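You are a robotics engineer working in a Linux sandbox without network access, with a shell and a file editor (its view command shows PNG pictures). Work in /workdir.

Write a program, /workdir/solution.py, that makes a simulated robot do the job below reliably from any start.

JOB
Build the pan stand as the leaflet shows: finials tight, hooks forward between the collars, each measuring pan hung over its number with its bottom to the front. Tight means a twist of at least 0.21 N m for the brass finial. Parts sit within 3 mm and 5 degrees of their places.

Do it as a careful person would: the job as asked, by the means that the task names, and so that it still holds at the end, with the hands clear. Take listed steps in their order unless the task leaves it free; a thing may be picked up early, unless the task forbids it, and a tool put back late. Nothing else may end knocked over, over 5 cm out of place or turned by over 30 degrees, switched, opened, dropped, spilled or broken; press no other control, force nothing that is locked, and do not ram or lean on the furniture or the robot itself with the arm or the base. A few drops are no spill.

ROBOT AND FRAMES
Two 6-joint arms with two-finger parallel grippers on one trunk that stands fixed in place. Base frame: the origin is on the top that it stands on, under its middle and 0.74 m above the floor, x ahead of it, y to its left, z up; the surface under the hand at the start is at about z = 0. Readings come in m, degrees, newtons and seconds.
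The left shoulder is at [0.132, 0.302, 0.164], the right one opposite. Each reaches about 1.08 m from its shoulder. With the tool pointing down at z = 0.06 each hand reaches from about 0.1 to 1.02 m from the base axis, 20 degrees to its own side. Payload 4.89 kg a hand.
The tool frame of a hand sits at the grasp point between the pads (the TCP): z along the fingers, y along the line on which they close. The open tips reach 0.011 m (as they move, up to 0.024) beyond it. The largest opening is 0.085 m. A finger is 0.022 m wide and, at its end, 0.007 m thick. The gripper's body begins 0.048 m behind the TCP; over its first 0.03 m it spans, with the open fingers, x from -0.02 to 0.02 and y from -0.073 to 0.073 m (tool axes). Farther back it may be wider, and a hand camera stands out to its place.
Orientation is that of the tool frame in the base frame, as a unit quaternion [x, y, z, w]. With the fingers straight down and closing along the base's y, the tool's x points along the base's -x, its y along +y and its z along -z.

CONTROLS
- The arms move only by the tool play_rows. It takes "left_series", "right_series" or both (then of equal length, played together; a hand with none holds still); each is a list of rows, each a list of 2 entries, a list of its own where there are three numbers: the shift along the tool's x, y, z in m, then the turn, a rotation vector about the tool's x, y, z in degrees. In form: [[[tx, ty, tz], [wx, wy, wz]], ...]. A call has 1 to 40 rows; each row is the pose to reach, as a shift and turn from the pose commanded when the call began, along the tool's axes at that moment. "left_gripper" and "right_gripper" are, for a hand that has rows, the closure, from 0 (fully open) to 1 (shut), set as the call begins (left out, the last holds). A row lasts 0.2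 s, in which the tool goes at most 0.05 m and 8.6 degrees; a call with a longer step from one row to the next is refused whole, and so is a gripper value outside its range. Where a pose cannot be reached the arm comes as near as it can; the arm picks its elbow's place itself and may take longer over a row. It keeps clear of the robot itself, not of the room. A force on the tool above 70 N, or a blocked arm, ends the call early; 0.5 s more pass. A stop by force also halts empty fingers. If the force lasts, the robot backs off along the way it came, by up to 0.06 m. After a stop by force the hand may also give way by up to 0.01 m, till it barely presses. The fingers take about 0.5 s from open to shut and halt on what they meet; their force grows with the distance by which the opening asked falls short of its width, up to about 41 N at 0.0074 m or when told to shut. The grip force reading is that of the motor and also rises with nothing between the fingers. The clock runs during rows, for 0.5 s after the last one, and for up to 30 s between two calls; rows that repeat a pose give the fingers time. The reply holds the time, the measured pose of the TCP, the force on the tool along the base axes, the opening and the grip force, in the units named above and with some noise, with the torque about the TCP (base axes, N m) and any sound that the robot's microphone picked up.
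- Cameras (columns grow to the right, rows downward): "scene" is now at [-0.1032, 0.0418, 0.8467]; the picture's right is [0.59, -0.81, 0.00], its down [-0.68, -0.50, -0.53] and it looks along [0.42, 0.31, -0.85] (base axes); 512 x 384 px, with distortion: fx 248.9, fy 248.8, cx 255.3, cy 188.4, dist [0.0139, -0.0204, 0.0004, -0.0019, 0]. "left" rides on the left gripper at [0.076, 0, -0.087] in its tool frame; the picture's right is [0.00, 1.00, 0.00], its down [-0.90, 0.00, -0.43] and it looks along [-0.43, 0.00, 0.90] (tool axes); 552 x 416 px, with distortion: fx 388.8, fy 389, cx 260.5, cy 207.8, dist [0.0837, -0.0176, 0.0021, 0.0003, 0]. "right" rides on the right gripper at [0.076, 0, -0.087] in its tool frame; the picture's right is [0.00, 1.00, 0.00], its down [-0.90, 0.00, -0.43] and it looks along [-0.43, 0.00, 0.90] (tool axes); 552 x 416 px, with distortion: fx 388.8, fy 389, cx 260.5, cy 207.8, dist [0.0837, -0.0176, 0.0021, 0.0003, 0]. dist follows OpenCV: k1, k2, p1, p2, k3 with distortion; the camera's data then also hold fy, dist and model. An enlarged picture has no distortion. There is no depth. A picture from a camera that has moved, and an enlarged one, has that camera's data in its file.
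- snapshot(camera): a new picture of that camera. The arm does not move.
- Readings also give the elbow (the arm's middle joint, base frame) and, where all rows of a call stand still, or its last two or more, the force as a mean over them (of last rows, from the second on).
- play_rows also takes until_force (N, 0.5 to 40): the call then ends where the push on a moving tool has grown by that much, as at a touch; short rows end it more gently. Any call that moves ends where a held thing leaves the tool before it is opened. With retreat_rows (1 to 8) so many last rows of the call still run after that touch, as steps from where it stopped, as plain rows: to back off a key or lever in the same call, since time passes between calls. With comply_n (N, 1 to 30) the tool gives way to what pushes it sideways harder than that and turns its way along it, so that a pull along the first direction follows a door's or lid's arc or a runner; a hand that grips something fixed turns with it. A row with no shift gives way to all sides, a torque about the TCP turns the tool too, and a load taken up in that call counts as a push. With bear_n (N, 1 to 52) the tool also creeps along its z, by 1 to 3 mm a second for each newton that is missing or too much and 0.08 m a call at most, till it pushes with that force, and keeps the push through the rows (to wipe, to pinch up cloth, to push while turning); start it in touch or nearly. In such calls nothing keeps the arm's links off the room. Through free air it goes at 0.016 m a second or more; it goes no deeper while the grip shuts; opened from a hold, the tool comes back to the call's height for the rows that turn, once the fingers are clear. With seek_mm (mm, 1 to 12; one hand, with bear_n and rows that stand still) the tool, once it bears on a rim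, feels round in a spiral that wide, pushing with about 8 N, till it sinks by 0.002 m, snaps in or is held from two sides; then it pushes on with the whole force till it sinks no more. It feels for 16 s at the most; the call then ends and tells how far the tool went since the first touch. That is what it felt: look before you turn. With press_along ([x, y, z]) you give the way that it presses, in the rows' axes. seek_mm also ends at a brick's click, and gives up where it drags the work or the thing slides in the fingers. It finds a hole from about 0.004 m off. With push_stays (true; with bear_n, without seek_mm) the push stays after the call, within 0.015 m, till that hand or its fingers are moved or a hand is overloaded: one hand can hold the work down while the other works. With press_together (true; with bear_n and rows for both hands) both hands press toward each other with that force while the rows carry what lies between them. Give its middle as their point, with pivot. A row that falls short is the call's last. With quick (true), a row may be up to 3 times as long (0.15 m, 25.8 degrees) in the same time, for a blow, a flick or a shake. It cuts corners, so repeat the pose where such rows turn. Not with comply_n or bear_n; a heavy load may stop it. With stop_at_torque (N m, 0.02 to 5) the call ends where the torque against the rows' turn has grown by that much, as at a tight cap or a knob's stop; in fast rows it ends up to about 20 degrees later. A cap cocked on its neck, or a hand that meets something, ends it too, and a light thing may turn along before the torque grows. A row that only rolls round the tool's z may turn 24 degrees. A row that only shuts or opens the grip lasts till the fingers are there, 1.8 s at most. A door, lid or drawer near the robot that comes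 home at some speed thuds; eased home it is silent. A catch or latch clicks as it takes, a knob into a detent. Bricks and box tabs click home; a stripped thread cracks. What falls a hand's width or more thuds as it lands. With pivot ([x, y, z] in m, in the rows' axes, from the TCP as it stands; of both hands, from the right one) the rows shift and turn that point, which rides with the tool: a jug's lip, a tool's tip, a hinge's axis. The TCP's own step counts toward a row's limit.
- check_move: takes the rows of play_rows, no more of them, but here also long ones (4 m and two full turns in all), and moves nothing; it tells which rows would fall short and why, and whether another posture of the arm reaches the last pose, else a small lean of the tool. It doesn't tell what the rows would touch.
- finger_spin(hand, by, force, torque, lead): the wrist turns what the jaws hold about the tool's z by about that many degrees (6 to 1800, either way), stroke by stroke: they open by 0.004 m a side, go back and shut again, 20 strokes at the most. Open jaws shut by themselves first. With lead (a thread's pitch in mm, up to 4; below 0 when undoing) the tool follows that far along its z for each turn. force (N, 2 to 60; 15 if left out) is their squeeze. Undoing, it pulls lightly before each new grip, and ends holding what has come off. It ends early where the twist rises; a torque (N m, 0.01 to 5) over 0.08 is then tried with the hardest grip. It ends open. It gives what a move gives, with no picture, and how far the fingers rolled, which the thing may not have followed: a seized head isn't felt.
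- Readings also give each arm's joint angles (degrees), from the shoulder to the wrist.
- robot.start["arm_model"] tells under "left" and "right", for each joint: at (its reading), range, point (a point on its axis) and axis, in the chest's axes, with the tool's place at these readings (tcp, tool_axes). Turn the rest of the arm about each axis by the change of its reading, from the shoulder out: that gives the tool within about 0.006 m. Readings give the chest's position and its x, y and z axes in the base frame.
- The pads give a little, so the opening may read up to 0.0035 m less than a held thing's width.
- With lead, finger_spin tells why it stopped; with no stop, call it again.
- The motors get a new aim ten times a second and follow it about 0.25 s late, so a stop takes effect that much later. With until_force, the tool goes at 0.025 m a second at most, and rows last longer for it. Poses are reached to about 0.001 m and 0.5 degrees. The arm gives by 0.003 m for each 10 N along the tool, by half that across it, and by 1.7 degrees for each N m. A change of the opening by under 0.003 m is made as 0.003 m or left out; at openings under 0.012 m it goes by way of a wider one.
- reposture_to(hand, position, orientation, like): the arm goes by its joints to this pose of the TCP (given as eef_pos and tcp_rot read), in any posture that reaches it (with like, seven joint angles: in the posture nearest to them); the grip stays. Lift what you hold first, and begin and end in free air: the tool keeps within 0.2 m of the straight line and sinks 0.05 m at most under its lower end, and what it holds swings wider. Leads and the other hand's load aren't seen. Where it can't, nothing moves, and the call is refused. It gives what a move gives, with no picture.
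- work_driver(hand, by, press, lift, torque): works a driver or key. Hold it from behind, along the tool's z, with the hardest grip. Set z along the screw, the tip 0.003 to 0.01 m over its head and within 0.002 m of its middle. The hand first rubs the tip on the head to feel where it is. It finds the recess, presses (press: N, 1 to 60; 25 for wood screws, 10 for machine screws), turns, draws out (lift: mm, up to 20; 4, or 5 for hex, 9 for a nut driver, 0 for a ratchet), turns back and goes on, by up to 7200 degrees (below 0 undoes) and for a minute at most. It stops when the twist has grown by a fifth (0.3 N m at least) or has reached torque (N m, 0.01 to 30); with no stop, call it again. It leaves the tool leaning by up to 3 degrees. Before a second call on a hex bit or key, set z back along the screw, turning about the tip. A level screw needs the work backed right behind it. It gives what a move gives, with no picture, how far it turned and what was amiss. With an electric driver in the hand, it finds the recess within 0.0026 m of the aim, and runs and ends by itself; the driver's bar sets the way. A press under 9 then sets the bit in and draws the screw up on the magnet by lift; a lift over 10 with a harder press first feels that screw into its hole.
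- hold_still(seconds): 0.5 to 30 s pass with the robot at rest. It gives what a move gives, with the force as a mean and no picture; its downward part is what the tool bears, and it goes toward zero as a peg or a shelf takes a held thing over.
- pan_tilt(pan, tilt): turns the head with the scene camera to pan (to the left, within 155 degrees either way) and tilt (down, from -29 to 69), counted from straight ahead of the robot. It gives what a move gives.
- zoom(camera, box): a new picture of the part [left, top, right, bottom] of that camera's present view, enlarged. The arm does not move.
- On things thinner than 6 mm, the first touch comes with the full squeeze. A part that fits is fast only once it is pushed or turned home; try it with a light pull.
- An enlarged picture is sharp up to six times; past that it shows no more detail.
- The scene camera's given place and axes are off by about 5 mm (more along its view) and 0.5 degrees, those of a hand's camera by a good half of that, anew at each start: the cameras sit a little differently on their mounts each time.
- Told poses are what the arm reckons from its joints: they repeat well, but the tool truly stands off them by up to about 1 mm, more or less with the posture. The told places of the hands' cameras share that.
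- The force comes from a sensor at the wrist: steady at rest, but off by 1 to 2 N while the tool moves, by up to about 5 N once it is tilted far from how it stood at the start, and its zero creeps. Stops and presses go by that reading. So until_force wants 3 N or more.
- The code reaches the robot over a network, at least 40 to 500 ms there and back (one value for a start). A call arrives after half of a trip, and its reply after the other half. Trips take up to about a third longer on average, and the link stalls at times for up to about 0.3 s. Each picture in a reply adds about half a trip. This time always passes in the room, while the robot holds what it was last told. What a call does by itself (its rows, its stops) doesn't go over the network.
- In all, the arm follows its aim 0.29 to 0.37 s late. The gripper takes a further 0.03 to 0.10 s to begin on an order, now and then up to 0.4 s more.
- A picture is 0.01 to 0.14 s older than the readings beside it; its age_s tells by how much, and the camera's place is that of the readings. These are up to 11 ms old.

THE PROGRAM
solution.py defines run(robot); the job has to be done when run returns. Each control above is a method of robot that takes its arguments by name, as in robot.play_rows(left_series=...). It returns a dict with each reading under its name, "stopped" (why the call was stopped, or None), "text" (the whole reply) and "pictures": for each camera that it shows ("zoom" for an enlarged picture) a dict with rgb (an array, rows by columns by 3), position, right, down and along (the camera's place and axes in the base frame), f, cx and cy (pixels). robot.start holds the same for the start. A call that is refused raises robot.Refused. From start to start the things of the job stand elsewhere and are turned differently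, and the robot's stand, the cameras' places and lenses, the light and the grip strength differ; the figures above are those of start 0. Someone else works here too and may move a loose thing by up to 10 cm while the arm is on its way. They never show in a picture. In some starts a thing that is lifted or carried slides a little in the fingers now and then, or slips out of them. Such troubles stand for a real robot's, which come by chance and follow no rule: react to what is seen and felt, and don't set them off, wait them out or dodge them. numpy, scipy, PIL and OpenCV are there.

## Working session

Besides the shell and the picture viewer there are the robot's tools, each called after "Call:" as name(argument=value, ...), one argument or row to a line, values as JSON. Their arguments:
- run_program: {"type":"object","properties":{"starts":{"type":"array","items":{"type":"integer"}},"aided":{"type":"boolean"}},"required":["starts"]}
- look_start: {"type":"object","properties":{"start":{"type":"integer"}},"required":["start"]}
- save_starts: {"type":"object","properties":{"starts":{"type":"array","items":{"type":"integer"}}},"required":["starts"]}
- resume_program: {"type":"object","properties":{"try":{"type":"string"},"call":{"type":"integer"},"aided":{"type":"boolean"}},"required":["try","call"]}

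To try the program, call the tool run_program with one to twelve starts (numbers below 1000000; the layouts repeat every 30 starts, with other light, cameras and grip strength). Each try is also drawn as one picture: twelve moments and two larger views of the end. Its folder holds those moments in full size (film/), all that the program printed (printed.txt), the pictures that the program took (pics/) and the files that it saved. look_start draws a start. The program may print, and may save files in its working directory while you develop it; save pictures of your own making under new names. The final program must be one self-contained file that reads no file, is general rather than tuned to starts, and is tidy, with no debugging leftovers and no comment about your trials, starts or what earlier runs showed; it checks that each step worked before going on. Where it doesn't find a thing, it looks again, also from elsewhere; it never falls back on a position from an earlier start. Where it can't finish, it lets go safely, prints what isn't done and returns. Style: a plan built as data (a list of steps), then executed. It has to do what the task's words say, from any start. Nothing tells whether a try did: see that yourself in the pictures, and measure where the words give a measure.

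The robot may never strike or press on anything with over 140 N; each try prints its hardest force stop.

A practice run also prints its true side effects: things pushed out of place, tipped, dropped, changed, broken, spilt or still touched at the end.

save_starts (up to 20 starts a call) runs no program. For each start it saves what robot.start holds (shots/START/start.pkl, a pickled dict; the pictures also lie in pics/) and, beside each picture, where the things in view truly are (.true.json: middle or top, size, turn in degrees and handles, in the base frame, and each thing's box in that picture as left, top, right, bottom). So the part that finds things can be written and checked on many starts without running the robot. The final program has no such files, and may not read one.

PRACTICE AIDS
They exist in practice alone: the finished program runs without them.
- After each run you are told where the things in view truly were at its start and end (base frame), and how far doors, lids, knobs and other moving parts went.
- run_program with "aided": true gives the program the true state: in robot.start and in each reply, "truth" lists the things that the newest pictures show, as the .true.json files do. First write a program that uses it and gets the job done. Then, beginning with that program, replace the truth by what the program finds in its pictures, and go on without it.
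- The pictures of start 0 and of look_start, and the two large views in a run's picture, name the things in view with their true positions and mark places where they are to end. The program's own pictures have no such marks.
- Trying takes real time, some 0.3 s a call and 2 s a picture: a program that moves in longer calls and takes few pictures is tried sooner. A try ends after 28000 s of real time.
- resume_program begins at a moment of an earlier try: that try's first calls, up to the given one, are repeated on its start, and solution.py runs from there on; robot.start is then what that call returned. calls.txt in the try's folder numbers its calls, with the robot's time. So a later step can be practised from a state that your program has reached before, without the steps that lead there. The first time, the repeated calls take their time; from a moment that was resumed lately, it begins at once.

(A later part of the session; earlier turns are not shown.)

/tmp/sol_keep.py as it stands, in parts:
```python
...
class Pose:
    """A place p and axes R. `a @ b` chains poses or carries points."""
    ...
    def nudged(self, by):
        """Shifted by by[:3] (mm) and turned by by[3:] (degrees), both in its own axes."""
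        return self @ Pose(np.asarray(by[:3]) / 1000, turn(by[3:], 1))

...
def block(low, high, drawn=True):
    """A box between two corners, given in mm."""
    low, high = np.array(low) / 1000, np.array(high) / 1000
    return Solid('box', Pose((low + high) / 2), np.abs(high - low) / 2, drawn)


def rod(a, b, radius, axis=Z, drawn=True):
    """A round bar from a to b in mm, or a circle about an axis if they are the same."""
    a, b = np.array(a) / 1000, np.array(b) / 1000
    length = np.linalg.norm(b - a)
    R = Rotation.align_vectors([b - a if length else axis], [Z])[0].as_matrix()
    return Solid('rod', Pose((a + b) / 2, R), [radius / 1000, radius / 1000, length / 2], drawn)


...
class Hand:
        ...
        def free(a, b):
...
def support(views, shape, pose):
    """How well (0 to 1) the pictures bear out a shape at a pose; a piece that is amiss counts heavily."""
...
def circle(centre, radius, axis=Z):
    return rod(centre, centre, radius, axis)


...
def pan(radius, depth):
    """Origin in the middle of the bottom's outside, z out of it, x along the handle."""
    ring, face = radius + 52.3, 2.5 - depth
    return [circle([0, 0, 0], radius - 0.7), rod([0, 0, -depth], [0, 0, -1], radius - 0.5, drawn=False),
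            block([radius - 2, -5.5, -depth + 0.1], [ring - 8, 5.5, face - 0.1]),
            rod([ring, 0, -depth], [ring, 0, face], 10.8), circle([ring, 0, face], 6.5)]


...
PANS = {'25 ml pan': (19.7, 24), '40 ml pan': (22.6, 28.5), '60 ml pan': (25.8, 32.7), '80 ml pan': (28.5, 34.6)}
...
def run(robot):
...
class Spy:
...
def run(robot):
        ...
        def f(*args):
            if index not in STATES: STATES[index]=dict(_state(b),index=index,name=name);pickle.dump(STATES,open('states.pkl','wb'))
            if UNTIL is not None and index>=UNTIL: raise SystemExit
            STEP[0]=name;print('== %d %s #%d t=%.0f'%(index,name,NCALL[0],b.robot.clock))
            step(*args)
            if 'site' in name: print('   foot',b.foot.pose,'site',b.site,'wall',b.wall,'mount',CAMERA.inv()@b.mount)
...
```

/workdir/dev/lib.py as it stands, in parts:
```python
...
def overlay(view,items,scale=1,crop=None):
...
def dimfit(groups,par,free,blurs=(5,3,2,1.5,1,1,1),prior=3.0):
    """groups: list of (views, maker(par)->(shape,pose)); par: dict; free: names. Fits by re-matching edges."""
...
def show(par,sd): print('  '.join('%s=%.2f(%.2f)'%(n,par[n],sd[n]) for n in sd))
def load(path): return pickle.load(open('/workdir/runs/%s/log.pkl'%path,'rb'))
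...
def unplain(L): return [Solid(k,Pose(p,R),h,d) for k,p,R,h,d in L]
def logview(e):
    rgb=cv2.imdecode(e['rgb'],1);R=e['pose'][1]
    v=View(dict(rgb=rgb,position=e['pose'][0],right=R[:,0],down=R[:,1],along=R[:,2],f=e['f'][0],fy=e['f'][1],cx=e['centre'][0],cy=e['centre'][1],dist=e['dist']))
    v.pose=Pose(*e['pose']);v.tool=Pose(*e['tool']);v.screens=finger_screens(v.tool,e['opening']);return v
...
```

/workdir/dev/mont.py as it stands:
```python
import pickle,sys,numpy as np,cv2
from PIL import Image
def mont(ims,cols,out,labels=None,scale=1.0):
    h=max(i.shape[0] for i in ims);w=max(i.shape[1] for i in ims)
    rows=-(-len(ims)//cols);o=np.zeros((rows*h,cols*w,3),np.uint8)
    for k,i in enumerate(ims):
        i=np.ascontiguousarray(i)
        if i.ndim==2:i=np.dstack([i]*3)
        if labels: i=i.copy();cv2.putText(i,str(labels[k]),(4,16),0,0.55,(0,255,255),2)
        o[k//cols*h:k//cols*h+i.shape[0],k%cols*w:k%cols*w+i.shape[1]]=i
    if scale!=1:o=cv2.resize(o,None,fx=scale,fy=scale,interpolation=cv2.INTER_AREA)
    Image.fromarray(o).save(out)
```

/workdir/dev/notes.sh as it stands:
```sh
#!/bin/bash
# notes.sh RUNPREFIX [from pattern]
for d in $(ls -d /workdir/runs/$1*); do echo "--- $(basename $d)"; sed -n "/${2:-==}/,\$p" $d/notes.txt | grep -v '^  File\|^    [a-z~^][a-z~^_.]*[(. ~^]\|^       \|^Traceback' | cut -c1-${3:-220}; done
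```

View /workdir/pics/a.png

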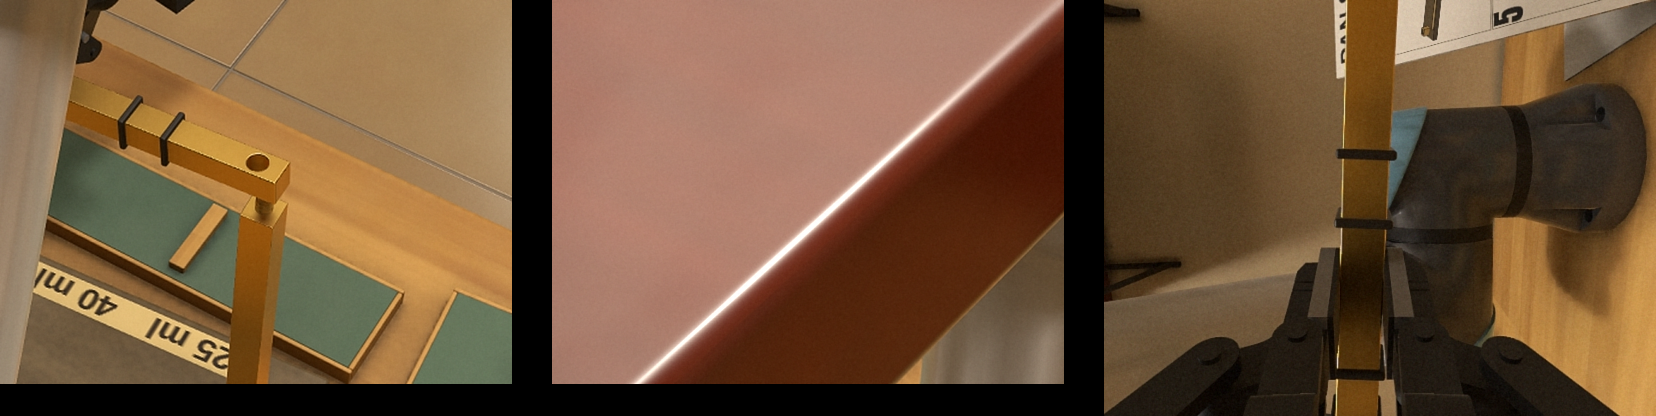

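```bash
cd /workdir; sed -n '350,373p' runs/030_start72/calls.txt | tr '\n' ';'; echo; dev/notes.sh 030_start72 "#372" 260 | head -12; cd dev; python3 - <<'E'
from lib import *
ims=[]
for run,ns in(('030_start72',(121,122,126)),('030_start73',(128,131)),('030_start71',(7,))):
    L=load(run)
    for n in ns:
        e=L[n];v=logview(e);im=v.rgb;print(run,n,e['call'])
        if run[-2:]=='73':
            sh,p0,p1,scr=e['fits'][0];im=overlay(v,[(unplain(sh),Pose(*p1))])
        ims.append(im)
mont(ims,3,'../pics/a.png')
E
```

```text
350 967.1 s play_rows;351 967.3 s snapshot;352 969.0 s play_rows;353 969.3 s snapshot;354 970.7 s play_rows;355 973.2 s play_rows;356 975.0 s play_rows;357 977.0 s play_rows;358 979.1 s play_rows;359 980.8 s play_rows;360 982.1 s play_rows;361 982.3 s snapshot;362 985.8 s play_rows;363 986.0 s snapshot;364 990.1 s play_rows;365 990.3 s snapshot;366 992.1 s play_rows;367 992.3 s snapshot;368 993.7 s play_rows;369 996.1 s play_rows;370 997.8 s play_rows;371 1000.9 s play_rows;372 1002.6 s play_rows;373 1004.7 s play_rows;
--- 030_start72
   #372 play_rows | stopped in row 6 (left hand): the held thing left the tool; the commanded pose is now the measured one
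   inspect 125 [] [0. 0. 0.] mm [0. 0. 0.] deg
40 ml pan: what was held has slipped out of the fingers
== 18 40 ml pan #373 t=1005
   refit rail [126, 127] 0.48  [ 0.  -0.2  0. ] mm [-0.03  0.    0.  ] deg
   refit hook 3 [126, 127] 0.55  [0.1 0.1 0.2] mm [ 0.85  0.24 -0.89] deg
   seen True True [  0.2 -34.9   9.5] mm [ 0.39  1.81 -0.34] deg
40 ml pan: no room to take the 40 ml pan
== 18 40 ml pan #377 t=1012
   refit rail [128, 129] 0.45  [0.3 0.  0. ] mm [-0.16  0.    0.  ] deg
   refit hook 3 [128, 129] 0.54  [ 0.1 -0.   0. ] mm [ 0.27 -0.13 -0.09] deg
030_start72 121 353
030_start72 122 361
030_start72 126 376
030_start73 128 365
030_start73 131 371
030_start71 7 20
```

View /workdir/pics/a.png

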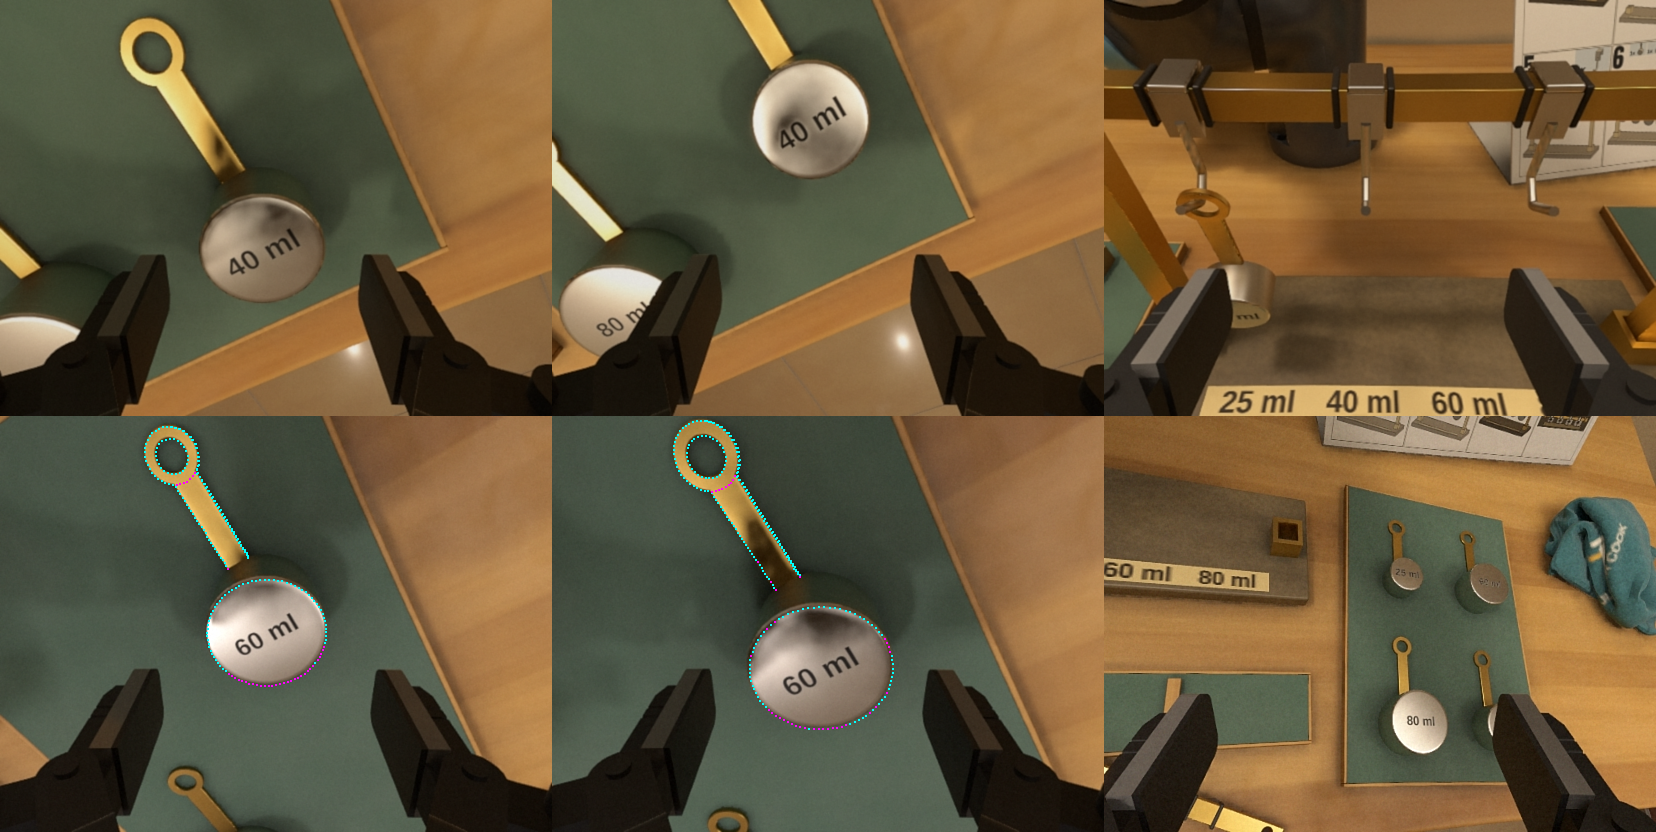

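```bash
cd /workdir; dev/notes.sh 030_start63 "== 17" 130 | grep -v "rail\|seen\|None" | head -24; cd dev; python3 - <<'E'
from lib import *
L=load('030_start63');ims=[]
for n in(138,139,140):
    e=L[n];v=logview(e);im=v.rgb
    if n==139:
        sh,p0,p1,scr=e['fits'][0];im=overlay(v,[(unplain(sh),Pose(*p1))])
    ims.append(im)
mont(ims,3,'../pics/a.png')
E
```

```text
--- 030_start63
== 17 25 ml pan #298 t=863
   refit hook 4 [105, 106] 0.65  [-0.1 -1.1  0.2] mm [1.37 0.38 0.23] deg
   refit 25 ml pan [107] 0.79  [-0.2 -0.4  0. ] mm [0.48 0.   0.  ] deg
   refit 25 ml pan [108] 0.72  [-0.1 -0.   0. ] mm [-0.16  0.    0.  ] deg
   refit 25 ml pan [107, 108] 0.75  [0. 0. 0.] mm [0.07 0.   0.  ] deg
   width 0.04
   inspect 112 [0.55] [-1.1 -0.1  0.8] mm [-0.31  0.48  1.04] deg
   refit 25 ml pan [113] 0.57 FAILED [-1.8  1.5 -2.2] mm [-0.72  0.62  0.7 ] deg
   pan False [0. 0. 0.] mm [0. 0. 0.] deg
== 18 40 ml pan #322 t=914
   refit hook 3 [114, 115] 0.61  [-0.1 -0.1  0.2] mm [ 0.85  0.45 -0.36] deg
   refit 40 ml pan [116] 0.83  [ 0.3 -0.8  0. ] mm [0.92 0.   0.  ] deg
   refit 40 ml pan [117] 0.75  [-0.2  0.2  0. ] mm [-0.02  0.    0.  ] deg
   refit 40 ml pan [116, 117] 0.78  [ 0.  -0.1  0. ] mm [0.03 0.   0.  ] deg
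   width 0.046
   inspect 121 [0.56] [ 0.2 -0.4  0.4] mm [0.07 0.67 0.87] deg
   refit 40 ml pan [122] 0.48 FAILED [-0.9 -1.7 -2.1] mm [0.54 2.16 2.14] deg
   pan False [0. 0. 0.] mm [0. 0. 0.] deg
== 19 60 ml pan #349 t=963
   refit hook 2 [123, 124] 0.54  [-0.1 -0.7  0.4] mm [ 1.53  1.73 -0.15] deg
   refit 60 ml pan [125] 0.67  [-0.3 -0.4  0. ] mm [0.6 0.  0. ] deg
   refit 60 ml pan [126] 0.63  [0.1 0.3 0. ] mm [-0.11  0.    0.  ] deg
   refit 60 ml pan [125, 126] 0.64  [-0.  -0.2  0. ] mm [0.11 0.   0.  ] deg
```

View /workdir/pics/a.png

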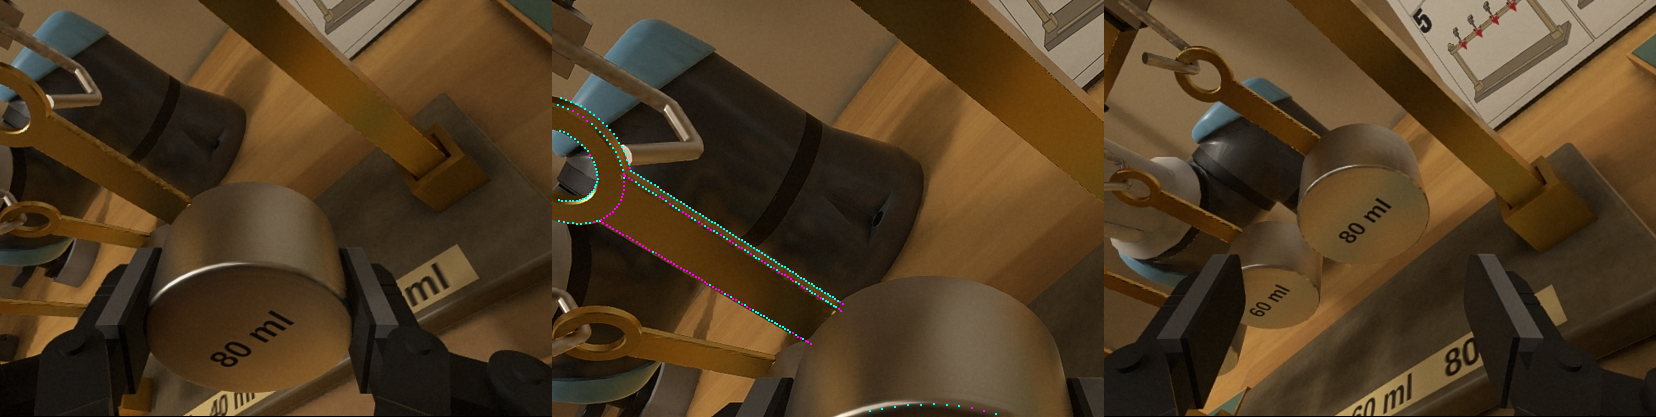

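```bash
cd /workdir/dev; cat > v46.py <<'E'
from lib import *
def shape(p):
    r,d=p['r'],p['d'];ring=r+p['ring'];z0=p['z0']-d;z1=z0+p['t']
    return [circle([0,0,0],r-p['flat']),rod([0,0,-d],[0,0,-p['fil']],r),block([r-1,-p['hw'],z0+0.01],[ring-8,p['hw'],z1-0.1]),rod([ring,0,z0],[ring,0,z1],p['ro']),circle([ring,0,z1],p['ri'])]
Ls={r:load(r) for r in('030_start63','030_start67','030_start72','030_start73')}
ims=[]
for name,(r,d) in PANS.items():
    par=dict(r=r,d=d,ring=52.3,z0=0.05,t=2.5,flat=1.0,fil=1.2,hw=5.5,ro=10.8,ri=6.5);free=list(par);groups=[]
    for run,L in Ls.items():
        sets={}
        for n,e in enumerate(L):
            if e['step']!=name: continue
            fs=[f for f in e['fits'] if len(f[0])==5 and f[0][0][0]=='rod']
            if fs and len(fs)<=2:
                P=Pose(*fs[-1][2]);sets.setdefault(P.p.round(6).tobytes(),(P,[]))[1].append(logview(e))
        for P,vs in sets.values():
            if support(vs,pan(r,d),P)<0.3: continue
            k='g%d'%len(groups);rest=P.R[2,2]>0.99;names=[k+c for c in('xyc' if rest else 'xyzabc')]
            for c in 'xyzabc': par[k+c]=0.
            free+=names
            groups.append((vs,lambda p,P=P,k=k,rest=rest,d=d:(shape(p),P.nudged([p[k+'x'],p[k+'y'],p[k+'z']+(p['d']-d)*rest,p[k+'a'],p[k+'b'],p[k+'c']]))))
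    par,sd=dimfit(groups,par,free,blurs=(4,2,1.5,1,1))
    print(name,len(groups),end=' ');show(par,{k:sd[k] for k in free[:10]})
    print('   ',np.round([support(vs,*m(par)) for vs,m in groups],2))
    vs,m=groups[2];ims.append(overlay(vs[0],[m(par)],2,(500,420)))
mont(ims,4,'../pics/a.png')
E
python3 v46.py
```

```text
25 ml pan 12 r=19.36(0.03)  d=24.07(0.07)  ring=51.88(0.04)  z0=-0.18(0.12)  t=3.01(0.07)  flat=0.69(0.03)  fil=0.70(0.04)  hw=5.54(0.01)  ro=10.74(0.02)  ri=6.72(0.02)
    [0.66 0.61 0.61 0.64 0.64 0.6  0.71 0.64 0.66 0.67 0.63 0.45]
40 ml pan 11 r=22.15(0.03)  d=29.41(0.11)  ring=51.73(0.04)  z0=4.46(0.15)  t=0.07(0.04)  flat=0.61(0.02)  fil=1.01(0.05)  hw=5.44(0.01)  ro=10.61(0.01)  ri=6.68(0.02)
    [0.69 0.58 0.59 0.71 0.61 0.58 0.71 0.73 0.7  0.61 0.41]
60 ml pan 16 r=25.18(0.03)  d=32.95(0.11)  ring=51.88(0.05)  z0=3.02(0.17)  t=0.27(0.09)  flat=0.68(0.02)  fil=1.05(0.05)  hw=5.48(0.01)  ro=10.65(0.02)  ri=6.70(0.02)
    [0.7  0.58 0.58 0.69 0.54 0.4  0.78 0.73 0.78 0.72 0.78 0.73 0.77 0.74 0.77 0.72]
80 ml pan 6 r=29.05(0.04)  d=34.21(0.07)  ring=52.50(0.05)  z0=-0.45(0.11)  t=3.25(0.05)  flat=0.84(0.04)  fil=0.49(0.05)  hw=5.54(0.02)  ro=10.78(0.03)  ri=6.78(0.03)
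    [0.63 0.61 0.56 0.61 0.67 0.61]
```

View /workdir/pics/a.png

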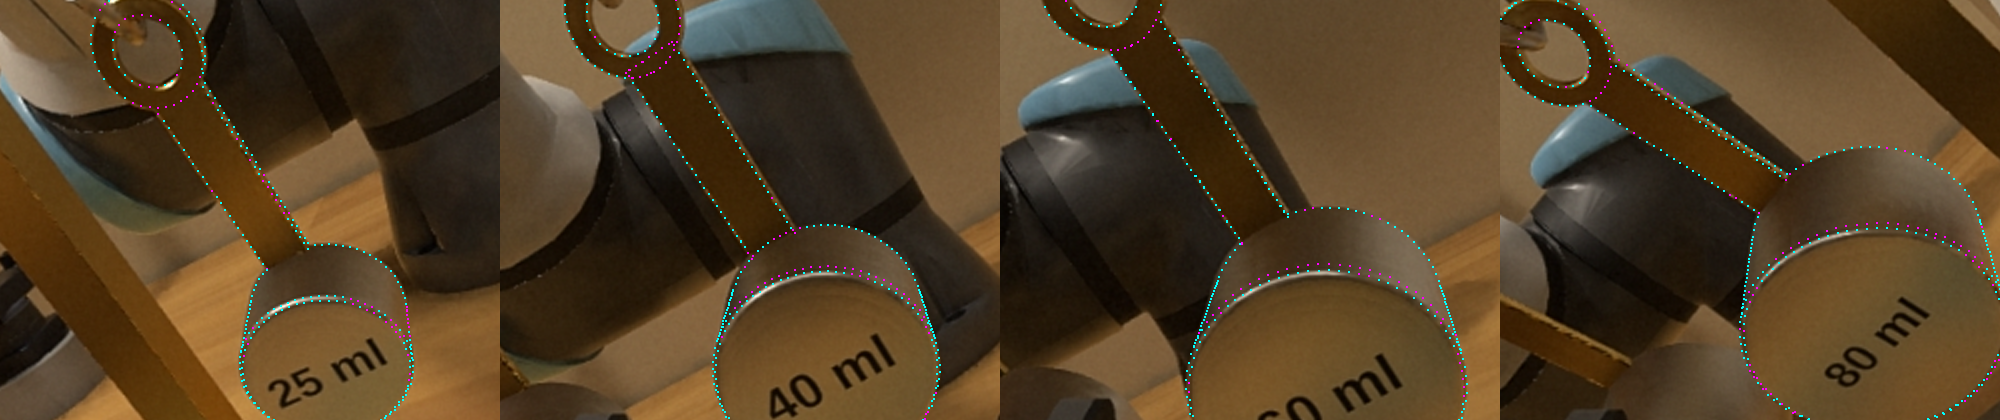

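```bash
cd /workdir && ls && ls src dev && wc -l src/*.py && cat src/0*.py src/10_geometry.py src/15_shapes.py
```

```text
dev
pics
runs
shots
solution.py
src
start0
dev:
base0.py
base1.py
cam.py
clear.py
debug.py
dry.py
dryall.sh
ed.py
explore1.py
kin.py
layouts.py
lib.py
mk.py
mont.py
notes.sh
show.py
t_fine.py
t_prec.py
t_survey.py
v1.py
v10.py
v11.py
v12.py
v13.py
v14.py
v2.py
v20.py
v3.py
v30.py
v31.py
v32.py
v33.py
v34.py
v35.py
v36.py
v4.py
v40.py
v41.py
v42.py
v43.py
v44.py
v45.py
v46.py
v5.py
v6.py
v7.py
v8.py
v9.py

src:
10_geometry.py
15_shapes.py
20_kinematics.py
30_motion.py
40_vision.py
50_parts.py
60_bench.py
70_handling.py
80_job.py
   99 src/10_geometry.py
  116 src/15_shapes.py
   98 src/20_kinematics.py
  146 src/30_motion.py
  205 src/40_vision.py
   92 src/50_parts.py
  182 src/60_bench.py
  150 src/70_handling.py
  297 src/80_job.py
 1385 total
import itertools

import cv2
import numpy as np
from scipy.spatial.transform import Rotation

X, Y, Z = np.eye(3)


class Trouble(Exception):
    """A step did not work out."""


class Slipped(Trouble):
    """What the hand held has left it."""


# ---------------------------------------------------------------- geometry

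def unit(v):
    v = np.asarray(v, float)
    return v / np.linalg.norm(v, axis=-1, keepdims=True)


def turn(axis, degrees):
    return Rotation.from_rotvec(np.asarray(axis, float) * degrees, degrees=True).as_matrix()


def angle(a, b):
    return float(np.degrees(np.arccos(np.clip(unit(a) @ unit(b), -1, 1))))


def wrap(degrees, period=360):
    return (degrees + period / 2) % period - period / 2


class Pose:
    """A place p and axes R. `a @ b` chains poses or carries points."""

    def __init__(self, p=(0, 0, 0), R=None):
        self.p = np.array(p, float)
        self.R = np.eye(3) if R is None else np.array(R, float)

    def __matmul__(self, other):
        if isinstance(other, Pose):
            return Pose(self @ other.p, self.R @ other.R)
        return np.asarray(other, float) @ self.R.T + self.p

    def inv(self):
        return Pose(-self.p @ self.R, self.R.T)

    def shifted(self, by):
        return Pose(self.p + by, self.R)

    def turned(self, axis, degrees, about=None):
        about = self.p if about is None else about
        R = turn(axis, degrees)
        return Pose(about + R @ (self.p - about), R @ self.R)

    def nudged(self, by):
        """Shifted by by[:3] (mm) and turned by by[3:] (degrees), both in its own axes."""
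        return self @ Pose(np.asarray(by[:3]) / 1000, turn(by[3:], 1))

    def toward(self, other, share):
        step = Rotation.from_matrix(self.R.T @ other.R).as_rotvec(degrees=True)
        return Pose(self.p + share * (other.p - self.p), self.R @ turn(step, share))

    def levelled(self, z=0.0):
        return flat([*self.p[:2], z], self.yaw)

    def gap(self, other):
        """Distance (m) and turn (degrees) to another pose."""
        return (float(np.linalg.norm(other.p - self.p)),
                float(np.degrees(Rotation.from_matrix(self.R.T @ other.R).magnitude())))

    @property
    def yaw(self):
        """The heading, read from the y axis so that a roll about it does not matter."""
        return float(np.degrees(np.arctan2(-self.R[0, 1], self.R[1, 1])))

    def __repr__(self):
        turns = Rotation.from_matrix(self.R).as_euler('ZYX', degrees=True)
        return '%s mm %s deg' % (np.round(self.p * 1000, 1), np.round(turns, 2))


def flat(p, yaw=0.0):
    return Pose(p, turn(Z, yaw))


def down(yaw=0.0, tilt=0.0):
    """Tool axes with the fingers down. At yaw 0 they close along y and the camera is on the
    robot's side; a positive tilt leans the wrist away from the camera's side."""
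    return turn(Z, yaw) @ np.diag([-1.0, 1.0, -1.0]) @ turn(Y, tilt)


def balls(a, b, radius):
    """A rod from a to b as rows of x, y, z, radius."""
    count = int(np.linalg.norm(np.subtract(b, a)) / (0.7 * radius)) + 2
    return np.c_[np.linspace(a, b, count), np.full(count, radius)]


# ---------------------------------------------------------------- shapes and their edges

def stroke(corners, step):
    """Points along a run of corners, each with the run's direction there."""
    rows = []
    for a, b in zip(corners, corners[1:]):
        a, b = np.asarray(a, float), np.asarray(b, float)
        count = int(np.clip(np.linalg.norm(b - a) / step, 1, 200))
        rows.append(np.c_[a + np.outer((np.arange(count) + 0.5) / count, b - a), np.tile(unit(b - a), (count, 1))])
    return np.vstack(rows)


def hoop(centre, radius, step, u=X, v=Y):
    a = np.linspace(0, 2 * np.pi, int(np.clip(2 * np.pi * radius / step, 8, 90)), endpoint=False)[:, None]
    return np.c_[centre + radius * (np.cos(a) * u + np.sin(a) * v), np.cos(a) * v - np.sin(a) * u]


def slab_span(start, way, half):
    """From where to where rays run between the planes at -half and +half."""
    way = np.where(np.abs(way) < 1e-12, 1e-12, way)
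    a, b = (-half - start) / way, (half - start) / way
    return np.minimum(a, b), np.maximum(a, b)


def round_span(start, way, radius):
    """From where to where rays run within a radius of the origin."""
    aa = np.maximum((way ** 2).sum(1), 1e-18)
    middle = -(start * way).sum(1) / aa
    inside = radius ** 2 - ((start + middle[:, None] * way) ** 2).sum(1)
    half = np.where(inside > 0, np.sqrt(np.abs(inside) / aa), -1)
    return middle - half, middle + half


class Solid:
    """A box, rod (round its z) or ball in a part's frame. Flat ones are marks that hide nothing."""

    def __init__(self, kind, pose, half, drawn=True):
        self.kind, self.pose, self.half, self.drawn = kind, pose, np.array(half, float), drawn

    def edges(self, eye, step):
        (a, b, h), eye = self.half, self.pose.inv() @ eye
        levels = {-h, h}
        if self.kind == 'box':
            corners = [(a, b), (-a, b), (-a, -b), (a, -b), (a, b)]
            rows = [stroke([(*c, z) for c in corners], step) for z in levels]
            rows += [stroke([(*c, -h), (*c, h)], step) for c in corners[:4] if h]
        elif self.kind == 'rod':
            rows = [hoop(z * Z, a, step) for z in levels if 2 * a > min(step * 3, h)]
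            far = np.hypot(*eye[:2])
            if not h and abs(eye[2]) < 0.35 * far:
                rows = []
            if h and far > a:
                for side in (-1, 1):
                    rim = turn(Z, side * np.degrees(np.arccos(a / far))) @ [*eye[:2] * a / far, 0]
                    rows.append(stroke([rim - h * Z, rim + h * Z], step))
        else:
            share = a / np.linalg.norm(eye)
            u = unit(np.cross(eye, [0.6, 0.8, 0.01]))
            rows = [hoop(eye * share ** 2, a * np.sqrt(1 - share ** 2), step, u, np.cross(unit(eye), u))]
        rows = np.vstack(rows + [np.zeros((0, 6))])
        return np.c_[self.pose @ rows[:, :3], rows[:, 3:] @ self.pose.R.T]

    def hides(self, points, eye):
        half = self.half - 0.00005
        if half[2] <= 0:
            return np.zeros(len(points), bool)
        start = self.pose.inv() @ points
        way = self.pose.inv() @ eye - start
        near, far = slab_span(start, way, half)
        if self.kind != 'box':
            count = 2 if self.kind == 'rod' else 3
            near[:, 0], far[:, 0] = near[:, 1], far[:, 1] = round_span(start[:, :count], way[:, :count], half[0])
        return np.maximum(near.max(1), 0) < np.minimum(far.min(1), 1)

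    def distance(self, points):
        local = np.abs((points - self.pose.p) @ self.pose.R)
        out = local - self.half
        if self.kind == 'rod':
            out = np.stack([np.hypot(local[..., 0], local[..., 1]) - self.half[0], out[..., 2]], -1)
        return np.linalg.norm(np.maximum(out, 0), axis=-1) + np.minimum(out.max(-1), 0)

    def bulk(self):
        """Balls that roughly fill the solid."""
        k = self.half.argmax()
        radius = np.delete(self.half, k).max()
        end = np.eye(3)[k] * (self.half[k] - 0.7 * radius) * (self.half[k] > radius)
        return balls(self.pose @ -end, self.pose @ end, 1.2 * radius)

    def placed(self, pose):
        return Solid(self.kind, pose @ self.pose, self.half, self.drawn)


def block(low, high, drawn=True):
    """A box between two corners, given in mm."""
    low, high = np.array(low) / 1000, np.array(high) / 1000
    return Solid('box', Pose((low + high) / 2), np.abs(high - low) / 2, drawn)


def rod(a, b, radius, axis=Z, drawn=True):
    """A round bar from a to b in mm, or a circle about an axis if they are the same."""
    a, b = np.array(a) / 1000, np.array(b) / 1000
    length = np.linalg.norm(b - a)
    R = Rotation.align_vectors([b - a if length else axis], [Z])[0].as_matrix()
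    return Solid('rod', Pose((a + b) / 2, R), [radius / 1000, radius / 1000, length / 2], drawn)


def ball(centre, radius):
    return Solid('ball', Pose(np.array(centre) / 1000), [radius / 1000] * 3)


def outline(shape, eye, step):
    """The edge points of a shape that an eye in its frame sees: place, direction, number of the solid."""
    rows = np.vstack([np.insert(solid.edges(eye, step), 6, k, axis=1) for k, solid in enumerate(shape) if solid.drawn])
    return rows[~np.any([solid.hides(rows[:, :3], eye) for solid in shape], axis=0)]cat: 'src/0*.py': No such file or directory
```

```bash
cd /workdir && cat src/20_kinematics.py src/30_motion.py
```

```text
# ---------------------------------------------------------------- the left arm's model

CAMERA = Pose([0.076, 0, -0.087], np.array([[0, 1, 0], [-0.9026, 0, -0.4305], [-0.4305, 0, 0.9026]]).T)
JOINTS = [0, 1, 3, 4, 5, 6]


class Kinematics:
    """Joint angles to poses and back, and the arm's bulk as a set of balls."""

    def __init__(self, start):
        model, chest = start['arm_model']['left'], np.array(start['chest position'])
        self.at = np.array(model['at'])[JOINTS]
        self.limits = np.array(model['range'])[JOINTS]
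        self.points = np.array(model['point'])[JOINTS] + chest
        self.axes = unit(np.array(model['axis'])[JOINTS])
        axes = Rotation.from_matrix(np.array(model['tool_axes']).T).as_matrix()
        self.tool = Pose(np.array(model['tcp']) + chest, axes)
        base, shoulder, elbow, wrist, knuckle, flange = self.points
        side = -self.axes[1]
        self.offset = (knuckle - base) @ side
        upper, fore = (v - side * (v @ side) for v in (elbow - shoulder, wrist - elbow))
        self.upper, self.fore = np.linalg.norm(upper), np.linalg.norm(fore)
        self.link = abs((flange - knuckle) @ self.axes[4])
        self.hand = (self.tool.p - knuckle) @ axes[:, 2]
        centre = self.tool.p - self.hand * axes[:, 2]
        links = [(0, balls(base - 0.12 * Z, base + 0.02 * Z, 0.066)),
                 (1, balls(shoulder - 0.08 * side, shoulder + 0.018 * side, 0.064)),
                 (1, balls(shoulder, shoulder + upper, 0.05)),
                 (2, balls(elbow + 0.01 * side, elbow + 0.14 * side, 0.062)),
                 (2, balls(elbow, wrist, 0.04)),
                 (3, balls(wrist - 0.028 * side, wrist + 0.128 * side, 0.047)),
                 (4, balls(knuckle - 0.25 * (centre - knuckle), centre, 0.046)),
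                 (4, balls(centre - 0.02 * axes[:, 2], centre + 0.09 * axes[:, 2], 0.045))]
        self.link_of = np.concatenate([np.full(len(b), k) for k, b in links])
        self.arm = np.vstack([b for _, b in links])
        self.palm = np.vstack([balls([0, 0, -0.14], [0, 0, -0.085], 0.04),
                               balls([0, -0.053, -0.066], [0, 0.053, -0.066], 0.022),
                               balls([0.04, 0, -0.13], [0.076, 0, -0.1], 0.014),
                               balls([0.081, -0.008, -0.098], [0.081, 0.008, -0.098], 0.026)])

    def frames(self, q):
        """For rows of joint angles, how each link is turned and shifted from the model's stance."""
        q = np.radians(np.atleast_2d(q) - self.at)
        R, t, out = np.tile(np.eye(3), (len(q), 1, 1)), np.zeros((len(q), 3)), []
        for k in range(6):
            r = Rotation.from_rotvec(q[:, k, None] * self.axes[k]).as_matrix()
            t = t + np.einsum('nij,nj->ni', R, self.points[k] - r @ self.points[k])
            R = R @ r
            out.append((R, t))
        return out

    def poses(self, q):
        return [Pose(t, R) @ self.tool for R, t in zip(*self.frames(q)[5])]

    def solve(self, pose):
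        """The joint angles for a pose with the elbow up, or None."""
        base, z = self.points[0], pose.R[:, 2]
        centre = pose.p - self.hand * z - base
        far = np.hypot(*centre[:2])
        if far < self.offset + 0.03:
            return None
        heading = np.arctan2(centre[1], centre[0]) + np.arcsin(self.offset / far)
        out = np.array([np.cos(heading), np.sin(heading), 0])
        left = np.cross(Z, out)
        link = unit(np.cross(z, left))
        wrist = centre - self.link * link
        reach = np.hypot(wrist @ out, wrist[2])
        bend = (reach ** 2 - self.upper ** 2 - self.fore ** 2) / (2 * self.upper * self.fore)
        if abs(bend) > 0.97:
            return None
        elbow = np.arccos(bend)
        lift = np.arctan2(wrist @ out, wrist[2]) - np.arctan2(self.fore * np.sin(elbow), self.upper + self.fore * bend)
        q = np.degrees([-heading, lift, elbow, lift + elbow + np.arctan2(link[2], link @ out),
                        np.arccos(-z @ left), np.arctan2(-link @ pose.R[:, 1], -link @ pose.R[:, 0])])
        inside = np.all(q > self.limits[:, 0] + 4) and np.all(q < self.limits[:, 1] - 4)
        return q if inside and 15 < q[4] < 165 else None

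    def clearance(self, q, obstacles, load=None):
        """The least room (m, up to 0.05) between the arm, with what it carries, and the obstacles or itself."""
        frames = self.frames(q)
        hand = self.palm if load is None else np.vstack([self.palm, load])
        model = np.vstack([self.arm, np.c_[self.tool @ hand[:, :3], hand[:, 3]]])
        link_of = np.r_[self.link_of, np.full(len(hand), 5)]
        at = np.concatenate([np.einsum('nij,mj->nmi', R, model[link_of == k, :3]) + t[:, None]
                             for k, (R, t) in enumerate(frames)], axis=1)
        radius, room = model[:, 3], np.full(len(at), 0.05)
        middle = at.mean(0)
        sweep = np.linalg.norm(at - middle, axis=-1).max(0) + radius + 0.05
        for solid in obstacles:
            near = (link_of > 0) & (solid.distance(middle) < sweep)
            if near.any():
                room = np.minimum(room, (solid.distance(at[:, near]) - radius[near]).min(1))
        for a, b in ((link_of <= 1, link_of >= 3), (link_of == 2, link_of == 5)):
            apart = np.linalg.norm(at[:, a, None] - at[:, None, b], axis=-1) - radius[a, None] - radius[b]
            room = np.minimum(room, apart.min((1, 2)))
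        return room


# ---------------------------------------------------------------- moving the left arm

FULL_OPENING = 0.0853
ROOM = 0.012
GIVE = np.array([0.00015, 0.00015, 0.0003])


def finger_tip(opening):
    """How far the finger tips reach beyond the TCP at an opening."""
    return float(np.interp(opening, [0, 0.02, 0.04, 0.06, 0.075, FULL_OPENING],
                           [0.024, 0.0237, 0.022, 0.0186, 0.0147, 0.011]))


def finger_balls(opening):
    y, tip, rods = opening / 2, finger_tip(opening), []
    for s in (-1, 1):
        rods += [balls([x, s * (y + 0.0036), tip - 0.004], [x, s * (y + 0.0036), tip - 0.024], 0.004) for x in (-0.0075, 0, 0.0075)]
        rods += [balls([x, s * (y + 0.007), tip - 0.028], [x, s * (y + 0.007), tip - 0.038], 0.007) for x in (-0.005, 0.005)]
        rods += [balls([0, s * (y + 0.014), tip - 0.042], [0, s * (y + 0.021), -0.05], 0.014)]
    return np.vstack(rods)


def eased(count):
    """Shares of a way, slow at both ends."""
    return (1 - np.cos(np.pi * np.arange(1, count + 1) / count)) / 2


class Hand:
    """The left hand: readings, straight moves, and planned moves that keep off the obstacles."""

    def __init__(self, robot, obstacles):
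        self.robot, self.obstacles = robot, obstacles
        self.kin = Kinematics(robot.start)
        self.load = None
        self.read(robot.start)
        self.aim = self.pose

    def read(self, reply):
        self.reply = reply
        self.pose = Pose(reply['left_eef_pos'], Rotation.from_quat(reply['left_tcp_rot']).as_matrix())
        self.q = np.array(reply['left_joint angles'])[JOINTS]
        self.opening = reply['left_opening']
        self.force = np.array(reply['left_wrist_force'])
        return reply

    def play(self, poses, opening=None, **options):
        """Plays poses as rows. Returns why it stopped early, or None."""
        if opening is not None:
            options['left_gripper'] = float(np.clip(1 - opening / FULL_OPENING, 0, 1))
        for k in range(0, len(poses), 40):
            way = [self.aim] + poses[k:k + 40]
            steps = [self.aim.inv() @ pose for pose in way[1:]]
            rows = [[s.p.tolist(), Rotation.from_matrix(s.R).as_rotvec(degrees=True).tolist()] for s in steps]
            reply = self.read(self.robot.play_rows(left_series=rows, **options))
            self.aim = way[-1]
            if 'bear_n' in options:
                self.aim = self.pose @ Pose(-GIVE * (self.force @ self.pose.R))
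            elif 'out of reach' in reply['text']:
                self.aim = self.pose
            elif reply['stopped']:
                passed = [a.toward(b, s) for a, b in zip(way, way[1:]) for s in np.linspace(0, 1, 9)]
                self.aim = min(passed, key=lambda pose: np.dot(pose.gap(self.pose), [1, 0.001]))
                if self.aim.gap(self.pose)[0] > 0.003:
                    self.aim = self.pose
            if self.load is not None and (self.opening < 0.002 or 'left the tool' in reply['text']):
                raise Slipped('what was held has slipped out of the fingers')
            if reply['stopped']:
                return reply['stopped']
        return None

    def line(self, goal, speed=0.1, **options):
        """Moves straight to a pose."""
        far, degrees = self.aim.gap(goal)
        count = int(np.ceil(np.pi / 2 * max(far / (0.2 * speed), degrees / 7, 0.6)))
        return self.play([self.aim.toward(goal, s) for s in eased(count)] + [goal], **options)

    def grip(self, opening):
        """Drives the fingers toward an opening and returns the opening that they reach."""
        self.play([self.aim] * 3, opening=opening)
        return self.opening

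    def route(self, goal, opening=None):
        """Joint angles to pass on the way to a pose, or None if no way with room is found."""
        end = self.kin.solve(goal)
        if end is None:
            return None
        obstacles, bulk = self.obstacles(), finger_balls(self.opening if opening is None else opening)
        if self.load is not None:
            bulk = np.vstack([bulk, self.load])
        first, last = self.kin.clearance([self.q, end], obstacles, bulk)
        if last < 0.002:
            return None

        def variants(pose, q):
            out = [q]
            for z, x in itertools.product((pose.p[2], pose.p[2] + 0.06, 0.22, 0.3, 0.34), (0, 0.42, 0.48, 0.55)):
                if pose.p[2] <= z <= 0.34:
                    other = self.kin.solve(Pose([max(x, pose.p[0]), pose.p[1], z], pose.R))
                    if other is not None and all(np.abs(other - o).max() > 1 for o in out):
                        out.append(other)
            return out

        known = {}

        def free(a, b):
            key = (a.tobytes(), b.tobytes())
            if key not in known:
                q = np.linspace(a, b, int(np.abs((b - a) * [1, 1, 1, 0.6, 0.6, 0.5]).max() / 1.5) + 2)
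                need = np.full(len(q), ROOM)
                for edge, room in ((self.q, first), (end, last)):
                    need = np.minimum(need, room - 0.001 + 0.0006 * np.abs(q - edge).max(1))
                known[key] = bool(np.all(self.kin.clearance(q, obstacles, bulk) >= need))
            return known[key]

        ways = [[self.q, a, b, end] for a in variants(self.pose, self.q) for b in variants(goal, end)]
        ways.sort(key=lambda way: np.linalg.norm(np.diff(way, axis=0)[:, :5], axis=1).sum())
        for way in ways:
            if free(way[0], way[1]) and free(way[2], way[3]) and free(way[1], way[2]):
                return way
        return None

    def go(self, goal, speed=0.2, opening=None):
        """Moves to a pose by a way that keeps off all that is known."""
        way = self.route(goal, opening)
        if way is None:
            raise Trouble('no free way to %s' % goal)
        poses = []
        for a, b in zip(way, way[1:]):
            if np.abs(b - a).max() > 1e-6:
                along = self.kin.poses(np.linspace(a, b, 13))
                far, degrees = 12 * np.max([u.gap(v) for u, v in zip(along, along[1:])], axis=0)
                count = int(np.ceil(np.pi / 2 * max(far / (0.2 * speed), degrees / 7.5, 1)))
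                poses += self.kin.poses(a + np.outer(eased(count), b - a))
        stopped = self.play(poses[:-1] + [goal, goal], opening)
        if stopped:
            raise Trouble(stopped)
        for _ in range(3):
            far, degrees = self.pose.gap(goal)
            if far < 0.0012 and degrees < 0.55:
                return
            self.aim = self.pose
            self.line(goal, 0.05)
        if self.pose.gap(goal)[0] > 0.004:
            raise Trouble('the arm fell short of %s' % goal)
```

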